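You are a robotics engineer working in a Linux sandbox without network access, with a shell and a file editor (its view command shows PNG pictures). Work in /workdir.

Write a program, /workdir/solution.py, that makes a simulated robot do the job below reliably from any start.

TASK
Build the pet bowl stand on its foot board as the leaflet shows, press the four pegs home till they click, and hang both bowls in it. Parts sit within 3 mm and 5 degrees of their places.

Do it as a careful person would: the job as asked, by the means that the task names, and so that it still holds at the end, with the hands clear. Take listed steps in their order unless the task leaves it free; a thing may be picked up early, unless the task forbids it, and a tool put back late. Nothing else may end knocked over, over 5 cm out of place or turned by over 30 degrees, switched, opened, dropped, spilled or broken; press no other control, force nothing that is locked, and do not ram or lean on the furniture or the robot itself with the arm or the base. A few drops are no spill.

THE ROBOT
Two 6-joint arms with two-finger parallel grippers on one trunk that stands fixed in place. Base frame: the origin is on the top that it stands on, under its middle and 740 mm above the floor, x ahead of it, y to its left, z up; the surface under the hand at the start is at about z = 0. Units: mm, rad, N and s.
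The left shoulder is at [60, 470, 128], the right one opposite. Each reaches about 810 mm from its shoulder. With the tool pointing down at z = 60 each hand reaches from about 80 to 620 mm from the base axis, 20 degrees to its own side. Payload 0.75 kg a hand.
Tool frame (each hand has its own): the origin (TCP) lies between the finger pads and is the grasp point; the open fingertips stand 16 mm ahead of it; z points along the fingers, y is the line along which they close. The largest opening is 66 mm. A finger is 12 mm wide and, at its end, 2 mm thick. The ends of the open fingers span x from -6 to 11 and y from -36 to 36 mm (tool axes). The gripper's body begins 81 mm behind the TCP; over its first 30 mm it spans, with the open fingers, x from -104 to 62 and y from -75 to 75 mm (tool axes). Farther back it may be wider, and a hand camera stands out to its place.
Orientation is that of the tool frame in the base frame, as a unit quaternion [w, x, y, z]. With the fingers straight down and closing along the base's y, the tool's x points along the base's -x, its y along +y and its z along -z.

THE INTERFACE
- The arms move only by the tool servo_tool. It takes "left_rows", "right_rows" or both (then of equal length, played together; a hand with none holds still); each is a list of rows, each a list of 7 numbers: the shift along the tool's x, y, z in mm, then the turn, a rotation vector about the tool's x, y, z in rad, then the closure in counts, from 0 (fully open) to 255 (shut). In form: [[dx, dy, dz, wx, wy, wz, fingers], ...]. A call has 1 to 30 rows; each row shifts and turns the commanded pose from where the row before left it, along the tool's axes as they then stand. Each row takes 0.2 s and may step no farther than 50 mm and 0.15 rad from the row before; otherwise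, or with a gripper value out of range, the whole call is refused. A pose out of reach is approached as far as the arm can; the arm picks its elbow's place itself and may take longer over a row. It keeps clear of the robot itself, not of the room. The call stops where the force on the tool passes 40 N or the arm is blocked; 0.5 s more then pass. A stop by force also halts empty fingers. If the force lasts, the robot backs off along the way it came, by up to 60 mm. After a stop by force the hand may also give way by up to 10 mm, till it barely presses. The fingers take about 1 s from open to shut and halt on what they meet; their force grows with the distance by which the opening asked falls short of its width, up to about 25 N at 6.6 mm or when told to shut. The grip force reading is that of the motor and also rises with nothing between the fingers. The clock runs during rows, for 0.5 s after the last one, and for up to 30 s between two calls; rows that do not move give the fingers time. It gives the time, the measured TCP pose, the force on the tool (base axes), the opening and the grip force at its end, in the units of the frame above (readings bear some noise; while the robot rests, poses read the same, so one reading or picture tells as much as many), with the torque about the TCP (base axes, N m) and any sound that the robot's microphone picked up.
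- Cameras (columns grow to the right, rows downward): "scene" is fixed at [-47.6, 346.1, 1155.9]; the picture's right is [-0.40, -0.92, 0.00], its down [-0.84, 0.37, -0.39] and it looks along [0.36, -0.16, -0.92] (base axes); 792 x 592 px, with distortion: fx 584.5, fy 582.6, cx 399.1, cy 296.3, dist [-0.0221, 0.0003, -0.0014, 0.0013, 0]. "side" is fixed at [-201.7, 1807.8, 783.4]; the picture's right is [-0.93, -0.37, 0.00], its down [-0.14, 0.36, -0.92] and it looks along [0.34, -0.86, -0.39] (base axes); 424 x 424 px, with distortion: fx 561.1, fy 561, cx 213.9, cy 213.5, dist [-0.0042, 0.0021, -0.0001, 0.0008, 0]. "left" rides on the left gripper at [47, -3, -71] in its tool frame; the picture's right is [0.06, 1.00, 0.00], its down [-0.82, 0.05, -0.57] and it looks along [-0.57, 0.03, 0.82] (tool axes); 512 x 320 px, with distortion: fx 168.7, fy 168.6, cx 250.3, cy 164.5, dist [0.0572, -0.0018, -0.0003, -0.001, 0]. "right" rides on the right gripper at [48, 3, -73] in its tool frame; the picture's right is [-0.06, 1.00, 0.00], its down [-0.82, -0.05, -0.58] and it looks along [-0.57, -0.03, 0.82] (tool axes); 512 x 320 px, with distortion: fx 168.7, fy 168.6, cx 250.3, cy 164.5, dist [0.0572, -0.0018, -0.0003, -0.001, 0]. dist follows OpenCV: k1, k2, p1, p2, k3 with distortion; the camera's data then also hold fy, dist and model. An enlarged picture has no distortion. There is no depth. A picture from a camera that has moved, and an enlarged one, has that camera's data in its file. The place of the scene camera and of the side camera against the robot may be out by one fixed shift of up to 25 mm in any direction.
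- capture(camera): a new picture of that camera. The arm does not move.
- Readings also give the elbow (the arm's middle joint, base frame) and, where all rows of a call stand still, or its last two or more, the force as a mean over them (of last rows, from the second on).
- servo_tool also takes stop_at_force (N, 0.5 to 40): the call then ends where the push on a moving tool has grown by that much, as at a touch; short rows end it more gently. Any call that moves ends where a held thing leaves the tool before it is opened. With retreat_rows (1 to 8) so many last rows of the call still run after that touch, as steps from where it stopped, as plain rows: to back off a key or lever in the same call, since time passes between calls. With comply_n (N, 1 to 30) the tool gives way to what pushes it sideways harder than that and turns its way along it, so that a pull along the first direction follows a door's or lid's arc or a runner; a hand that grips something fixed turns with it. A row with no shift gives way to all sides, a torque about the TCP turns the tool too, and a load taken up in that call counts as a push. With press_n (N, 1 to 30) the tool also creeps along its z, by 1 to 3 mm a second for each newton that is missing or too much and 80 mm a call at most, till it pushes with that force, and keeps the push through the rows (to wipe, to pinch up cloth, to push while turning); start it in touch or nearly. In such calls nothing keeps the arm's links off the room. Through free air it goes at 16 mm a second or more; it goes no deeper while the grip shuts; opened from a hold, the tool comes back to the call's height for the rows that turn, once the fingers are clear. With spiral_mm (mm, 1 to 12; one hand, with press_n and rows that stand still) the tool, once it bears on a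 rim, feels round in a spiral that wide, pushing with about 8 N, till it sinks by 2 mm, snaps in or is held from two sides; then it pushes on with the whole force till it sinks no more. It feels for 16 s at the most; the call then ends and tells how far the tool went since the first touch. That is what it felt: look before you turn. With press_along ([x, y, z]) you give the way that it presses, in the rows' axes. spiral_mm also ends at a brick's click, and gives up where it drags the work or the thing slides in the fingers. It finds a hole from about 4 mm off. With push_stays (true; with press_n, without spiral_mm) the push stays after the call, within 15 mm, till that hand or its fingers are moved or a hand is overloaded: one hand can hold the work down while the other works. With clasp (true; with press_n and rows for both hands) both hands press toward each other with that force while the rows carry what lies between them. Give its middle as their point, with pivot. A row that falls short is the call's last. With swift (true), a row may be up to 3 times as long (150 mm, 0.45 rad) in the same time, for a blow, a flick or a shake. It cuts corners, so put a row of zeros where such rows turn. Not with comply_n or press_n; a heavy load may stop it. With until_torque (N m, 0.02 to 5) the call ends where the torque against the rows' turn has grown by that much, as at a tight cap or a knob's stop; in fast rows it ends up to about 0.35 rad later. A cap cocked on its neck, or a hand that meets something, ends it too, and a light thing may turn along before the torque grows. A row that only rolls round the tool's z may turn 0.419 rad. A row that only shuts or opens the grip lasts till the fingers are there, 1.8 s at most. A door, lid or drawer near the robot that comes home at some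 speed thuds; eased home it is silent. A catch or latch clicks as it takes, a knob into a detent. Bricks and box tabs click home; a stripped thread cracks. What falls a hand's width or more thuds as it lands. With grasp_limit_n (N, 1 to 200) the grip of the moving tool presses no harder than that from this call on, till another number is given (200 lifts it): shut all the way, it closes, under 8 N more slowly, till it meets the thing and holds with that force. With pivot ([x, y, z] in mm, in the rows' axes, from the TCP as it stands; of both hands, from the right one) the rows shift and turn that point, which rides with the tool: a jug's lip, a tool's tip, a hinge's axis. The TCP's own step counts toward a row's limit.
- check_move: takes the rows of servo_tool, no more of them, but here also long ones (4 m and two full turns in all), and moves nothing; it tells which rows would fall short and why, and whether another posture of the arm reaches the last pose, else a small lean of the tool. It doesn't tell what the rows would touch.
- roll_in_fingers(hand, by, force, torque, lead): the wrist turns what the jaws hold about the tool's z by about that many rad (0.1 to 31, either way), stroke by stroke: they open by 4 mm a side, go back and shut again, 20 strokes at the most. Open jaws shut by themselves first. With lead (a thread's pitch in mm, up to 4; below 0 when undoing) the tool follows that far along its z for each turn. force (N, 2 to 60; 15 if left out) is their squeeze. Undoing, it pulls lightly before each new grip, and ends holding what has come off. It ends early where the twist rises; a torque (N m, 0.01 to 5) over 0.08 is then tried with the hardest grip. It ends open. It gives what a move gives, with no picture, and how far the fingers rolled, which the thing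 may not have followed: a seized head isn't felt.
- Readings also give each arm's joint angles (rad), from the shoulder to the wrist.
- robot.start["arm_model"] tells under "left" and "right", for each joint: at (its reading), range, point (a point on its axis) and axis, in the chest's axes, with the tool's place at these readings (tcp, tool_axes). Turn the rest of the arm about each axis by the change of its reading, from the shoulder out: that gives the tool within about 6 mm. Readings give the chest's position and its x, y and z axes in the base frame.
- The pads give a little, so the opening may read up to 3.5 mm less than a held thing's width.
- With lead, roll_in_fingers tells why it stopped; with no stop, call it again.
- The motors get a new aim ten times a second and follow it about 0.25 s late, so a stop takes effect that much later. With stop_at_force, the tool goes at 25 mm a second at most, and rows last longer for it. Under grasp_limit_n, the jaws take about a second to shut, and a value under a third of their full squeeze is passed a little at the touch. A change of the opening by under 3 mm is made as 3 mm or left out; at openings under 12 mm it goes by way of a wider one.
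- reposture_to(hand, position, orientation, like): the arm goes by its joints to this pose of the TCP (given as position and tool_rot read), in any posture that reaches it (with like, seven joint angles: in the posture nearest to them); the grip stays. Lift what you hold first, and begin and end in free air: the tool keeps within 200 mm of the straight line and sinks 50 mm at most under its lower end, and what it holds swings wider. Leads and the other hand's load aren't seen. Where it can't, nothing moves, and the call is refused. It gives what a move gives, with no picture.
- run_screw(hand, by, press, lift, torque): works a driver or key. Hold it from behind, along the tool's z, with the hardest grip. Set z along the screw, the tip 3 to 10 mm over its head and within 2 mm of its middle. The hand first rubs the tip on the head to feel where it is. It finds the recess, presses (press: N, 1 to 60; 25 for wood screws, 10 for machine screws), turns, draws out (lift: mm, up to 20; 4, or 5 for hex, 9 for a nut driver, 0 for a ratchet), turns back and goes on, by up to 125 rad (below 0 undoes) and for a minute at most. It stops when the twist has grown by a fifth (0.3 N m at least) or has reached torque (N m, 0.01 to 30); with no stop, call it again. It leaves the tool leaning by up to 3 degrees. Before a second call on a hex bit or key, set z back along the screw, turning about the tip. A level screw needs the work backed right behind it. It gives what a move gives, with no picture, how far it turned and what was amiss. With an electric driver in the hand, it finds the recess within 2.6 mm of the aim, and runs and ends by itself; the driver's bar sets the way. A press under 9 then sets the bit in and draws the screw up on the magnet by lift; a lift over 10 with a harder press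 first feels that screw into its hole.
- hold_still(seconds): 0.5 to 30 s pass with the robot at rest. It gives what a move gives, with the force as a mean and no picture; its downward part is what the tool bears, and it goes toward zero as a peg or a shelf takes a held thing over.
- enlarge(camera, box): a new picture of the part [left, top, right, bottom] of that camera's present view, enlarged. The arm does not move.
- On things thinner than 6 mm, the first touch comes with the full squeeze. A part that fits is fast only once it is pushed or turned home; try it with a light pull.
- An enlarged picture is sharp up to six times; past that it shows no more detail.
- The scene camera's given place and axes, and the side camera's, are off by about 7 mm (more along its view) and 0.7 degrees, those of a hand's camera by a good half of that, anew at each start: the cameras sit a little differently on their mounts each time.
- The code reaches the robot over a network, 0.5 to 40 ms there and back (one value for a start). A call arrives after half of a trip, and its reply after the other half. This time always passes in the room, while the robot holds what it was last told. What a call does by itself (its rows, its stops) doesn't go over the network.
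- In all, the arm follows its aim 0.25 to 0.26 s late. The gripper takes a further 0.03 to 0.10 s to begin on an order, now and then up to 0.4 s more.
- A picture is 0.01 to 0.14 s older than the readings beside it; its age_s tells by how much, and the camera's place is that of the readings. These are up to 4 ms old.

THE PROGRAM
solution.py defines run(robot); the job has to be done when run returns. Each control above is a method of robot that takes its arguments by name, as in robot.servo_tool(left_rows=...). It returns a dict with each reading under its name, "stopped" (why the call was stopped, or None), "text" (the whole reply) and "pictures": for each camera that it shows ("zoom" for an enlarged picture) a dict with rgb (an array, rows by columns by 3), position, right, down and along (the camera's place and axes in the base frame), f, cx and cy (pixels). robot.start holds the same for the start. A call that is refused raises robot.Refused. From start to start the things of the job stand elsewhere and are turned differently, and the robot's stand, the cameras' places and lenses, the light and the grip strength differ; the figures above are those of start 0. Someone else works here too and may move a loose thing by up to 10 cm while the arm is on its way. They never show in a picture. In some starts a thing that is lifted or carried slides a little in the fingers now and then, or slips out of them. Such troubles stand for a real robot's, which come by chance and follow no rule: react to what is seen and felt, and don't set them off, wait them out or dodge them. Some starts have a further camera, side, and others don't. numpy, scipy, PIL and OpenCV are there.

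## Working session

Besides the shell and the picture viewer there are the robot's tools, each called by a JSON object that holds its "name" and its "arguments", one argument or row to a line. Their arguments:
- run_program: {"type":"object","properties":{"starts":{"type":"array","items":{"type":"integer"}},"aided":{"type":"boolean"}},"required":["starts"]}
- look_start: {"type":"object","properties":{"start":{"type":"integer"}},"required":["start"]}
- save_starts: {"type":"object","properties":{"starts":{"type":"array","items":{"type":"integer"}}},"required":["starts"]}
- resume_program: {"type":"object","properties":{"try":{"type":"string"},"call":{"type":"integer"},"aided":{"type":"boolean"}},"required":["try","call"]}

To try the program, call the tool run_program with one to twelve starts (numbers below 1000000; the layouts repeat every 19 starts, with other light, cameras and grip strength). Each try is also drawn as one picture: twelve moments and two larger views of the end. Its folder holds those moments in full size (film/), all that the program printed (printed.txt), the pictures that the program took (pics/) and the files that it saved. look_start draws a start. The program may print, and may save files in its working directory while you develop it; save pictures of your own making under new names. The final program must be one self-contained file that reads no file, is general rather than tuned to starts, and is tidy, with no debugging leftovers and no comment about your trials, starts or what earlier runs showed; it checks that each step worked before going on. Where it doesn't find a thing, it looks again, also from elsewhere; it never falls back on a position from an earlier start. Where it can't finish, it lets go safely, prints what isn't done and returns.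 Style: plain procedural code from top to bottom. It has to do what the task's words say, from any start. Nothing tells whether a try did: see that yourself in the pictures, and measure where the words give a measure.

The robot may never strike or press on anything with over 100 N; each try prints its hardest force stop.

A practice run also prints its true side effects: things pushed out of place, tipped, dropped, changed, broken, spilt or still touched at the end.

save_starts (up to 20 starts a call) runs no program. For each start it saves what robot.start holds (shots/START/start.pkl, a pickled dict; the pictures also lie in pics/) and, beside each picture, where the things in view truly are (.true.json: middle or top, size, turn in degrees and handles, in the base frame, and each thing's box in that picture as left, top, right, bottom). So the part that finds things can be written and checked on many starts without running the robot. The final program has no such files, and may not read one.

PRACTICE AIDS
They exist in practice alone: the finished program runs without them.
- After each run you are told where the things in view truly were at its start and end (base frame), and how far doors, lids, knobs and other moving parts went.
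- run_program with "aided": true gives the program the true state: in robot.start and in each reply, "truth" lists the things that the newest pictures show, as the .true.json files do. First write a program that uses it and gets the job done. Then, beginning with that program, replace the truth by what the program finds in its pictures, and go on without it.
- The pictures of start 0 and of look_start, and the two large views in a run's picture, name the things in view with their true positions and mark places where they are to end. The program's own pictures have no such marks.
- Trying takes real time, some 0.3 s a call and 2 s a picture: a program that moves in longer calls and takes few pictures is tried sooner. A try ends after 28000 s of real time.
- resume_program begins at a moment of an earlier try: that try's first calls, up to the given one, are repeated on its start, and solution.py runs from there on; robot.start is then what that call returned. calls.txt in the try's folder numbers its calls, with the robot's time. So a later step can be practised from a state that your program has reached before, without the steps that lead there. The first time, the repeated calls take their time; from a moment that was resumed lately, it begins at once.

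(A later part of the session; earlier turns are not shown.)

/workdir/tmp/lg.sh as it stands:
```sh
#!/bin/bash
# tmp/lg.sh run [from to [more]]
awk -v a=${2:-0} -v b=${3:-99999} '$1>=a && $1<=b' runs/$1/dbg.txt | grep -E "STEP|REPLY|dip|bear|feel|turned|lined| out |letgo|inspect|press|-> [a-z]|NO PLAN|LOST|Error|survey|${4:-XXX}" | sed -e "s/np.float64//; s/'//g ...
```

```bash
cd /workdir && ls runs/024_start9 | head -60 | tr '\n' ' '; tmp/lg.sh 024_start9 610 1200 | head -150
```

```text
calls.pkl calls.txt ck_1018.pkl ck_1035.pkl ck_1058.pkl ck_1079.pkl ck_108.pkl ck_1100.pkl ck_1122.pkl ck_119.pkl ck_132.pkl ck_161.pkl ck_172.pkl ck_176.pkl ck_190.pkl ck_227.pkl ck_238.pkl ck_252.pkl ck_285.pkl ck_297.pkl ck_343.pkl ck_346.pkl ck_355.pkl ck_396.pkl ck_407.pkl ck_446.pkl ck_457.pkl ck_502.pkl ck_51.pkl ck_518.pkl ck_526.pkl ck_537.pkl ck_564.pkl ck_575.pkl ck_613.pkl ck_62.pkl ck_626.pkl ck_636.pkl ck_66.pkl ck_693.pkl ck_703.pkl ck_78.pkl ck_840.pkl ck_855.pkl ck_926.pkl ck_941.pkl ck_950.pkl ck_960.pkl dbg dbg.txt film film.png pics printed.txt solution.py 613 651 inspect True [[-0.0 0.0 0.7] [0.1 0.0 0.4] [-0.0 -0.3 0.9] [0.1 -0.3 0.6]] [-0.1 -0. -0.1] sd [0.4 0.5 0.3 0.2 0.1 0.2]
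613 651 STEP pick left peg 1 46 [(left, 0)] 0.0 cpu 0
618 660 close_in left peg 1 . 46 -> not there 
618 660 pick . -> not there 
626 668 survey . -> . cpu 0.8
626 668 STEP pick left peg 2 46 [(left, 1)] 0.4 cpu 0
636 684 STEP place left 12 44.3 [(left, 13)] 0.3 cpu 0
652 705 lined 0 tilt 20 [[0.1 0.1 31.3]] [-0.4 0.2 -0.5]
653 707 dip 7.8 [[0.1 0.2 23.2]] [ 1.1 -1.2 -0.6] F [1.6, 2.3, 0.8]
655 707 out [0] 0 [[0.0 0.1 23.2]] [ 1.1 -1.3 -0.5]
658 708 out [0] 0 [[2.1 -0.9 15.9]] [-0.8 -1.2 0.2]
661 710 out [0] 0 [[1.8 -1.3 9.9]] [-0.3 -0.2 0.2]
664 712 out [0] 0 [[0.9 -1.5 6.6]] [-0.4 0.4 0.2]
664 712 letgo [[0.9 -1.5 6.6]] [-0.4 0.4 0.2] F [1.3, 1.0, 15.5]
673 720 inspect True [[-2.2 0.5 4.7]] [1. 5. 0.1] sd [0.8 0.6 4. 1.4 2.5 2. ]
680 729 dip 4.0 [[-2.3 0.7 3.1]] [ 1.5 4.6 -0.1] F [0.8, 5.4, 7.0]
681 729 REPLY servo_tool [heard: snap]
681 730 bear 10 None short [ 0.5 -0.1 1.7] tilt 0 F [-1.1, -4.0, 19.5]
682 732 bear 17 None short [ 0.6 -0.1 1.9] tilt 0 F [-2.2, -5.9, 25.3]
683 733 bear 24 None short [ 0.6 -0.1 1.9] tilt 0 F [-3.2, -5.8, 38.1]
684 733 REPLY servo_tool [stopped in row 4 (left hand): the force on the tool passed its limit at 42 N (the readings are from after the stop); the com
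684 735 bear 31 stopped in row 4 (left hand): the force on the tool passed its limit at 42 N (the readings are from after the stop); the commanded pos
686 738 pressed (left, False)
693 743 inspect True [[-0.4 -0.9 -3.4]] [-0.2 1.7 0.2] sd [0.7 0.5 0.5 1.3 2.3 2. ]
693 743 STEP pick left peg 1 46 [(left, 1)] 0.4 cpu 0
703 763 STEP place left 13 44.3 [(left, 13)] 0.3 cpu 0
720 778 lined 0 tilt 17 [[0.1 -0.6 31.2]] [ 0.2 -1.1 0.5]
721 779 dip 7.7 [[0.3 -0.9 25.8]] [ 1.1 -1. 0.5] F [-5.5, 7.7, 1.7]
722 780 dip 2.3 [[0.6 -1.1 25.9]] [ 1.1 -1.1 0.5] F [-4.6, 4.1, 4.2]
724 780 out [1] 0 [[-1.5 -1.1 26.1]] [1.1 1.2 0.5]
725 780 REPLY servo_tool [the left tool went since the first touch: [7.7, 8.2, -7.1]]
726 798 feel 5 6 None 18.1 s [[9.8 3.3 19.1]] [0.7 0.5 0.5] F [0.9, -0.7, 1.0]
733 801 out [0] 0 [[9.6 1.2 20.9]] [-1. 0.1 0.2]
736 803 out [0] 0 [[13.4 1.2 20.6]] [-0.7 -3.8 0.3]
744 807 lined 0 tilt 17 [[0.5 -1.1 32.2]] [0.1 0.4 1. ]
745 808 dip 8.7 [[0.8 0.1 23.4]] [1.4 0.7 0.9] F [0.0, -0.4, 1.8]
747 808 out [0] 0 [[2.4 0.2 23.6]] [ 1.4 -1.5 0.9]
750 810 out [0] 0 [[3.3 0.4 20.7]] [-0.4 -1.9 0.3]
753 812 out [0] 0 [[9.0 -0.2 16.8]] [-0.8 -4.2 0.1]
758 814 out [0] 0 [[7.8 0.1 14.2]] [-0.7 -1.5 0.2]
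763 816 out [0] 0 [[8.8 -0.5 12.3]] [-0.9 -1.5 0.2]
768 818 out [0] 0 [[8.7 -0.1 11.2]] [-0.8 -1.4 0.4]
773 820 out [0] 0 [[8.7 0.2 10.1]] [-0.6 -1.5 0.2]
778 822 out [0] 0 [[6.1 1.1 7.4]] [-0.4 -1.1 0.4]
783 824 out [0] 0 [[5.9 1.3 7.0]] [-0.3 -1. 0.4]
783 824 letgo [[5.9 1.3 7.0]] [-0.3 -1. 0.4] F [1.8, 2.4, 5.4]
792 832 inspect True [[-0.2 1.7 2.5]] [-0.2 6.5 0.3] sd [0.9 0.9 3.5 1.5 3.7 2. ]
799 840 dip 4.0 [[0.2 0.9 2.0]] [-0.9 5.9 0. ] F [1.5, 1.4, 9.1]
800 842 bear 10 None short [-2.1 0.1 -3.5] tilt 0 F [5.0, -3.2, 23.9]
801 843 bear 17 None short [-1.6 -0. -3.2] tilt 0 F [4.1, -2.0, 31.4]
802 845 bear 24 None short [-1. -0.4 -3. ] tilt 0 F [3.0, -0.1, 36.7]
803 845 REPLY servo_tool [stopped in row 3 (left hand): the force on the tool passed its limit at 40 N (the readings are from after the stop); the com
803 846 bear 31 stopped in row 3 (left hand): the force on the tool passed its limit at 40 N (the readings are from after the stop); the commanded pos
805 850 pressed (left, False)
817 854 inspect False [[-0.0 -0.1 13.8]] [ 0. -0. -0.] sd [ 3. 3. 11.3 4.5 15. 6. ]
817 854 make_sure left peg 1 13 -> not in its seat cpu 2.7
817 854 place . -> not in its seat cpu 8.0
826 869 survey . -> . cpu 1.1
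833 874 survey . -> . cpu 1.0
840 879 survey . -> . cpu 1.0
840 879 STEP pick left peg 4 46 [(left, 4)] 2.0 cpu 1
855 901 STEP place left 14 44.3 [(left, 13)] 1.3 cpu 0
870 917 lined 0 tilt 42 [[-0.3 0.1 31.3]] [0.4 0.4 0.5]
871 919 dip 7.8 [[0.5 -0.8 25.2]] [ 1.9 0.8 -0.1] F [-4.1, 5.3, -1.0]
872 920 dip 1.7 [[0.7 -1.0 25.2]] [ 1.9 0.8 -0.1] F [-4.6, 3.5, -0.7]
876 920 out [1] 0 [[0.8 -0.8 25.6]] [ 1.8 0.8 -0.1]
877 920 REPLY servo_tool [the left tool went since the first touch: [4.1, 2.9, -18.7], stopped in row 2 (left hand): it sank and bears again, or is he
878 929 feel 5 6 None 8.8 s [[6.4 -1.0 7.1]] [1.2 1.3 0.5] F [-0.9, 0.0, -3.3]
887 931 out [0] 0 [[3.3 -2.1 7.3]] [-0.1 -0.5 -0.3]
892 933 out [0] 0 [[2.8 -1.6 7.2]] [-0.4 -0.6 -0.4]
897 935 out [0] 0 [[3.1 -1.9 6.9]] [-0.5 -0.8 -0.5]
897 935 letgo [[3.1 -1.9 6.9]] [-0.5 -0.8 -0.5] F [4.2, -0.3, 7.3]
906 942 inspect True [[-1.4 1.2 5.0]] [ 0.1 -1.3 0.3] sd [0.8 0.6 4.2 1.4 2.7 2. ]
913 950 dip 4.0 [[-0.9 1.2 7.6]] [ 0.2 -1.8 0.4] F [-2.7, 3.3, 9.0]
914 952 bear 10 None short [-1.2 -0.7 -0.7] tilt 0 F [3.2, -1.0, 16.2]
915 952 REPLY servo_tool [heard: snap]
915 953 bear 17 None short [-1.3 -1.4 1.3] tilt 0 F [5.8, -4.0, 21.9]
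916 955 bear 24 None short [-1.5 -1.3 1.8] tilt 0 F [10.0, -5.4, 32.9]
917 955 REPLY servo_tool [stopped in row 5 (left hand): the force on the tool passed its limit at 40 N (the readings are from after the stop); the com
917 956 bear 31 stopped in row 5 (left hand): the force on the tool passed its limit at 40 N (the readings are from after the stop); the commanded pos
919 960 pressed (left, False)
926 963 inspect True [[-0.1 -0.1 -4.4]] [ 0.1 -1. 0.1] sd [1. 0.7 1.1 1.4 3.3 2. ]
926 963 STEP pick left peg 3 36 [(left, 9), (left, 3)] 2.9 cpu 1
941 985 STEP put down left 44.3 [(left, 13), (left, 3)] 2.5 cpu 2
946 998 dip 3.8 
946 998 letgo
950 1002 STEP pick left peg 3 46 [(left, 3)] 1.6 cpu 0
960 1013 STEP place left 11 44.3 [(left, 13)] 1.3 cpu 0
974 1030 lined 0 tilt 42 [[-0.4 0.4 31.1]] [0.1 0.2 0.3]
975 1031 dip 7.6 [[0.0 0.6 23.5]] [ 1.1 -0.7 0.3] F [1.2, 0.9, 1.1]
977 1031 out [0] 0 [[-0.3 1.1 23.3]] [ 1.6 -0.3 0.4]
980 1033 out [0] 0 [[0.2 -0.2 15.2]] [ 0.3 0.1 -0. ]
983 1035 out [0] 0 [[0.7 -1.4 8.7]] [-0.4 0.1 -0. ]
986 1036 out [0] 0 [[1.1 -1.4 7.5]] [-0.1 0.1 0.1]
989 1038 out [0] 0 [[0.9 -1.7 6.9]] [0. 0.2 0.2]
989 1038 letgo [[0.9 -1.7 6.9]] [0. 0.2 0.2] F [3.1, 2.3, 5.3]
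995 1042 inspect True [[-1.7 -0.1 12.6]] [-0.4 2.7 -0. ] sd [0.6 0.5 0.8 1.3 2.1 2. ]
1007 1059 dip 4.0 [[-1.8 0.1 12.8]] [-0.4 2.8 0.1] F [0.2, 5.5, 1.0]
1008 1059 REPLY servo_tool [heard: snap]
1008 1060 bear 10 None short [-0.6 -0.6 1.6] tilt 8 F [-0.1, -5.5, 19.1]
1009 1062 bear 17 None short [-0.5 -0.6 1.7] tilt 8 F [-0.3, -6.7, 23.3]
1010 1063 bear 24 None short [-0.4 -0.7 1.8] tilt 8 F [0.0, -10.0, 30.0]
1011 1063 REPLY servo_tool [stopped in row 4 (left hand): the force on the tool passed its limit at 40 N (the readings are from after the stop); the c
1011 1064 bear 31 stopped in row 4 (left hand): the force on the tool passed its limit at 40 N (the readings are from after the stop); the commanded p
1013 1068 pressed (left, False)
1018 1071 inspect True [[-0.3 0.3 -4.5]] [0.1 1.5 0. ] sd [1. 0.6 1.2 1.4 4.2 2. ]
1018 1071 NO PLAN peg
1028 1084 survey . -> . cpu 0.9
1035 1090 survey . -> . cpu 1.0
1035 1090 STEP pick right peg 1 46 [(right, 7), (left, 3)] 3.0 cpu 1
1037 1094 close_in right peg 1 . 46 -> not there 
1037 1094 pick . -> not there 
1044 1100 survey . -> . cpu 1.0
1051 1106 survey . -> . cpu 1.0
1058 1110 survey . -> . cpu 0.9
1058 1110 NO PLAN peg
1065 1117 survey . -> . cpu 1.0
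1072 1122 survey . -> . cpu 0.9
1079 1127 survey . -> . cpu 0.8
1079 1127 NO PLAN peg
1086 1133 survey . -> . cpu 0.9
1093 1138 survey . -> . cpu 0.9
1100 1142 survey . -> . cpu 0.8
1100 1142 NO PLAN peg
1107 1149 survey . -> . cpu 0.9
1114 1154 survey . -> . cpu 0.8
1121 1158 survey . -> . cpu 0.8
1122 1162 part peg 1 [ 314.9 -495.7 7.6] [-1. -0. 0.2] None LOST
```

View /workdir/start0/pics/000_scene.png

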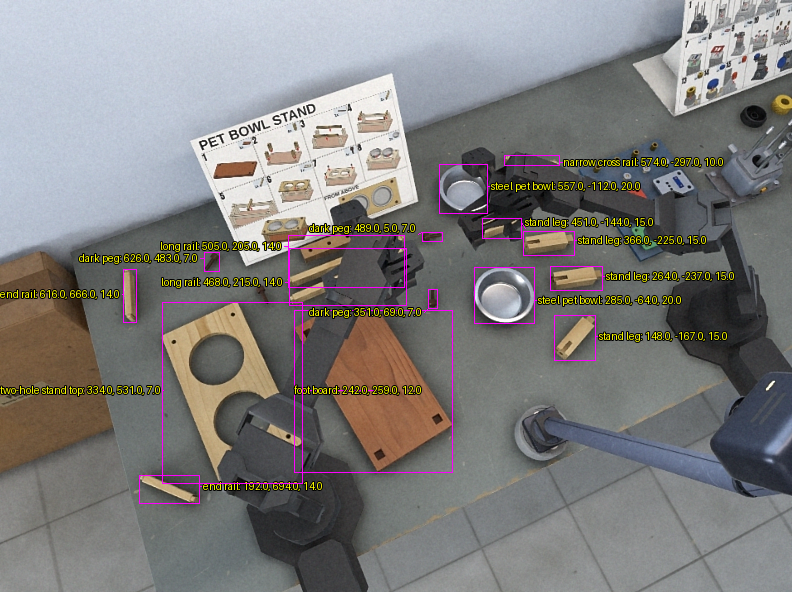

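```bash
cd /workdir && cat tmp/sub.py tmp/mos.py tmp/crop.py; awk '$1>=703 && $1<=726' runs/024_start9/dbg.txt | grep -E "obs|settle" | cut -c1-170; python3 tmp/mos.py 024_start9 718 719 723 724
```

```text
def sub(path,a,b,n=1):
    s=open(path).read(); assert s.count(a)>=1,(path,a); open(path,'w').write(s.replace(a,b) if n==0 else s.replace(a,b,n))
import cv2,numpy as np,sys,glob
run=sys.argv[1]; ns=sys.argv[2:]; ims=[]
for n in ns:
    f=glob.glob(f'runs/{run}/dbg/{int(n):03d}.jpg') or glob.glob(f'runs/{run}/pics/{int(n):03d}_*.png'); im=cv2.imread(f[0])
    W,H=(960,600) if len(ns)<=4 else (640,400)
    k=min(W/im.shape[1],H/im.shape[0]); im=cv2.resize(im,None,fx=k,fy=k,interpolation=cv2.INTER_AREA); o=np.zeros((H,W,3),np.uint8); o[:im.shape[0],:im.shape[1]]=im[:H,:W]
    cv2.putText(o,n,(5,22),0,.7,(0,255,0),2); ims.append(o)
c=2 if len(ns)<=4 else 3
while len(ims)%c: ims.append(ims[0]*0)
cv2.imwrite('tmp/o.png',np.vstack([np.hstack(ims[i:i+c]) for i in range(0,len(ims),c)]))
import cv2,numpy as np,sys,glob
run=sys.argv[1]; x0,y0,x1,y1=map(int,sys.argv[2].split(',')); ims=[]
ns=sys.argv[3:]
for n in ns:
    f=glob.glob(f'runs/{run}/dbg/{int(n):03d}.jpg'); im=cv2.imread(f[0])[y0:y1,x0:x1]
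    k=min(1900/min(len(ns),4)/im.shape[1],500/im.shape[0]); im=cv2.resize(im,None,fx=k,fy=k,interpolation=cv2.INTER_CUBIC); cv2.putText(im,n,(5,22),0,.7,(0,255,0),2); ims.append(im)
c=min(len(ns),4)
while len(ims)%c: ims.append(ims[0]*0)
cv2.imwrite('tmp/o.png',np.vstack([np.hstack(ims[i:i+c]) for i in range(0,len(ims),c)]))
703   763    obs left  peg 1 True 0.90 [ 0.1  0.2 -1.  -0.1  0.  -0. ] prior [0.7 1.9 1.8 3.  1.1 1.2]
703   763    obs left  holder True 0.90 [-0.7  0.7  0.7  0.1 -0.1  0.6] prior [0.4 0.4 0.4 0.2 0.2 0.1]
705   766    obs left  peg 1 True 0.89 [ 1.6  0.  -3.7  0.  -4.5 -0. ] prior [1.9 0.4 2.1 0.8 3.7 1.2]
705   766    obs left  top True 0.96 [-0.2  0.1 -1.  -0.   0.1 -0.1] prior [0.8 0.9 0.9 0.2 0.2 0.2]
707   770    obs left  top True 0.93 [ 0.3 -0.3 -0.  -0.1 -0.1  0. ] prior [0.2 0.3 0.6 0.2 0.2 0.1]
707   770    obs left  peg 1 True 1.00 [-0.4 -0.   0.5  0.   0.2 -0. ] prior [1.2 0.3 1.2 0.8 2.9 1.2]
708   770    obs scene top True 1.00 [-0.5  0.1 -0.2 -0.   0.1 -0.1] prior [0.1 0.1 0.2 0.1 0.1 0.1]
709   770    obs right board False 0.15 [ 0.1 -1.1 -0.8 -0.1  0.1 -0.2] prior [1.4 1.2 1.1 0.2 0.2 0.3]
709   770    obs right top True 0.96 [-0.6 -1.2 -0.6  0.1 -0.   0.2] prior [1.2 0.9 1.1 0.2 0.2 0.2]
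709   770    obs right long rail 1 True 0.99 [-0.4  0.3  0.2  0.1  0.3 -0.5] prior [0.6 0.6 0.4 0.6 0.1 0.2]
711   773    obs right top True 0.98 [-0.6  0.8  0.2  0.3 -0.4 -0. ] prior [0.3 0.4 0.3 0.1 0.1 0.1]
711   773    obs right peg 1 False 0.40 [ 0.1  1.3  4.3  1.   1.2 -0.5] prior [1.2 0.6 1.3 0.8 2.9 1.2]
712   773    obs left  top True 0.94 [ 0.1  0.3 -0.3  0.  -0.  -0. ] prior [0.4 0.4 0.5 0.2 0.2 0.1]
712   773    obs left  peg 1 True 1.00 [-0.3  0.   0.4  0.   0.3 -0. ] prior [1.2 0.3 1.2 0.8 2.9 1.2]
713   773    obs scene top True 1.00 [-0.3 -0.  -0.1 -0.   0.1 -0. ] prior [0.1 0.1 0.2 0.1 0.1 0.1]
715   775   settle True 2 [ 1.8  0.1 -1.3 -0.5 -0.7 -0. ] -> [ 0.1  0.5  0.  -0.6 -0.7 -0.3]
716   775    obs right top True 0.99 [-0.1  0.1  0.2  0.2 -0.2 -0.1] prior [0.3 0.3 0.3 0.1 0.1 0.1]
716   775    obs right peg 1 False 0.48 [-0.1  1.7  3.9  1.2  1.1 -0.7] prior [1.2 0.5 1.2 0.8 2.8 1.2]
717   775    obs left  top True 1.00 [-0.3  0.1 -0.4  0.   0.2 -0.1] prior [0.3 0.3 0.4 0.2 0.1 0.1]
717   775    obs left  peg 1 True 0.94 [ 1.  -0.   0.2 -0.  -2.3  0. ] prior [1.1 0.3 1.1 0.8 2.8 1.2]
720   778   settle True 3 [-1.1  0.2 -0.5 -0.9  0.7 -0.4] -> [-0.3  0.6  0.3 -1.   0.7 -0.5]
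723   780    obs right top True 0.98 [-0.   0.1 -0.1  0.1 -0.1 -0.1] prior [0.3 0.3 0.3 0.1 0.1 0.1]
723   780    obs right peg 1 False 0.49 [-1.5  1.1  3.6  0.5  4.  -0.3] prior [1.8 0.6 1.3 0.8 4.8 1.2]
724   780    obs left  top True 0.95 [ 0.4  0.   0.   0.1 -0.   0. ] prior [0.4 0.4 0.5 0.2 0.2 0.1]
724   780    obs left  peg 1 True 0.94 [-1.1  0.   0.4  0.   2.8 -0. ] prior [1.8 0.3 1.2 0.8 4.8 1.2]Traceback (most recent call last):
  File "/workdir/tmp/mos.py", line 4, in <module>
    f=glob.glob(f'runs/{run}/dbg/{int(n):03d}.jpg') or glob.glob(f'runs/{run}/pics/{int(n):03d}_*.png'); im=cv2.imread(f[0])
                                                                                                                       ~^^^
IndexError: list index out of range
```

View /workdir/tmp/o.png

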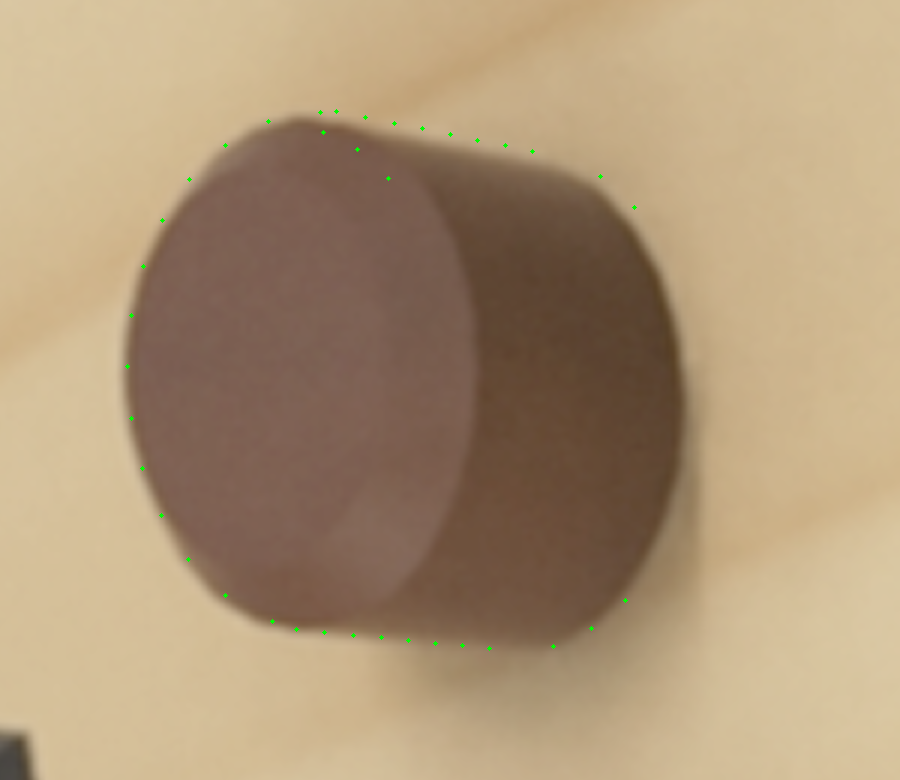

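```bash
cd /workdir && python3 tmp/mos.py 024_start9 716 717 723 724
```

```text
(no output)
```

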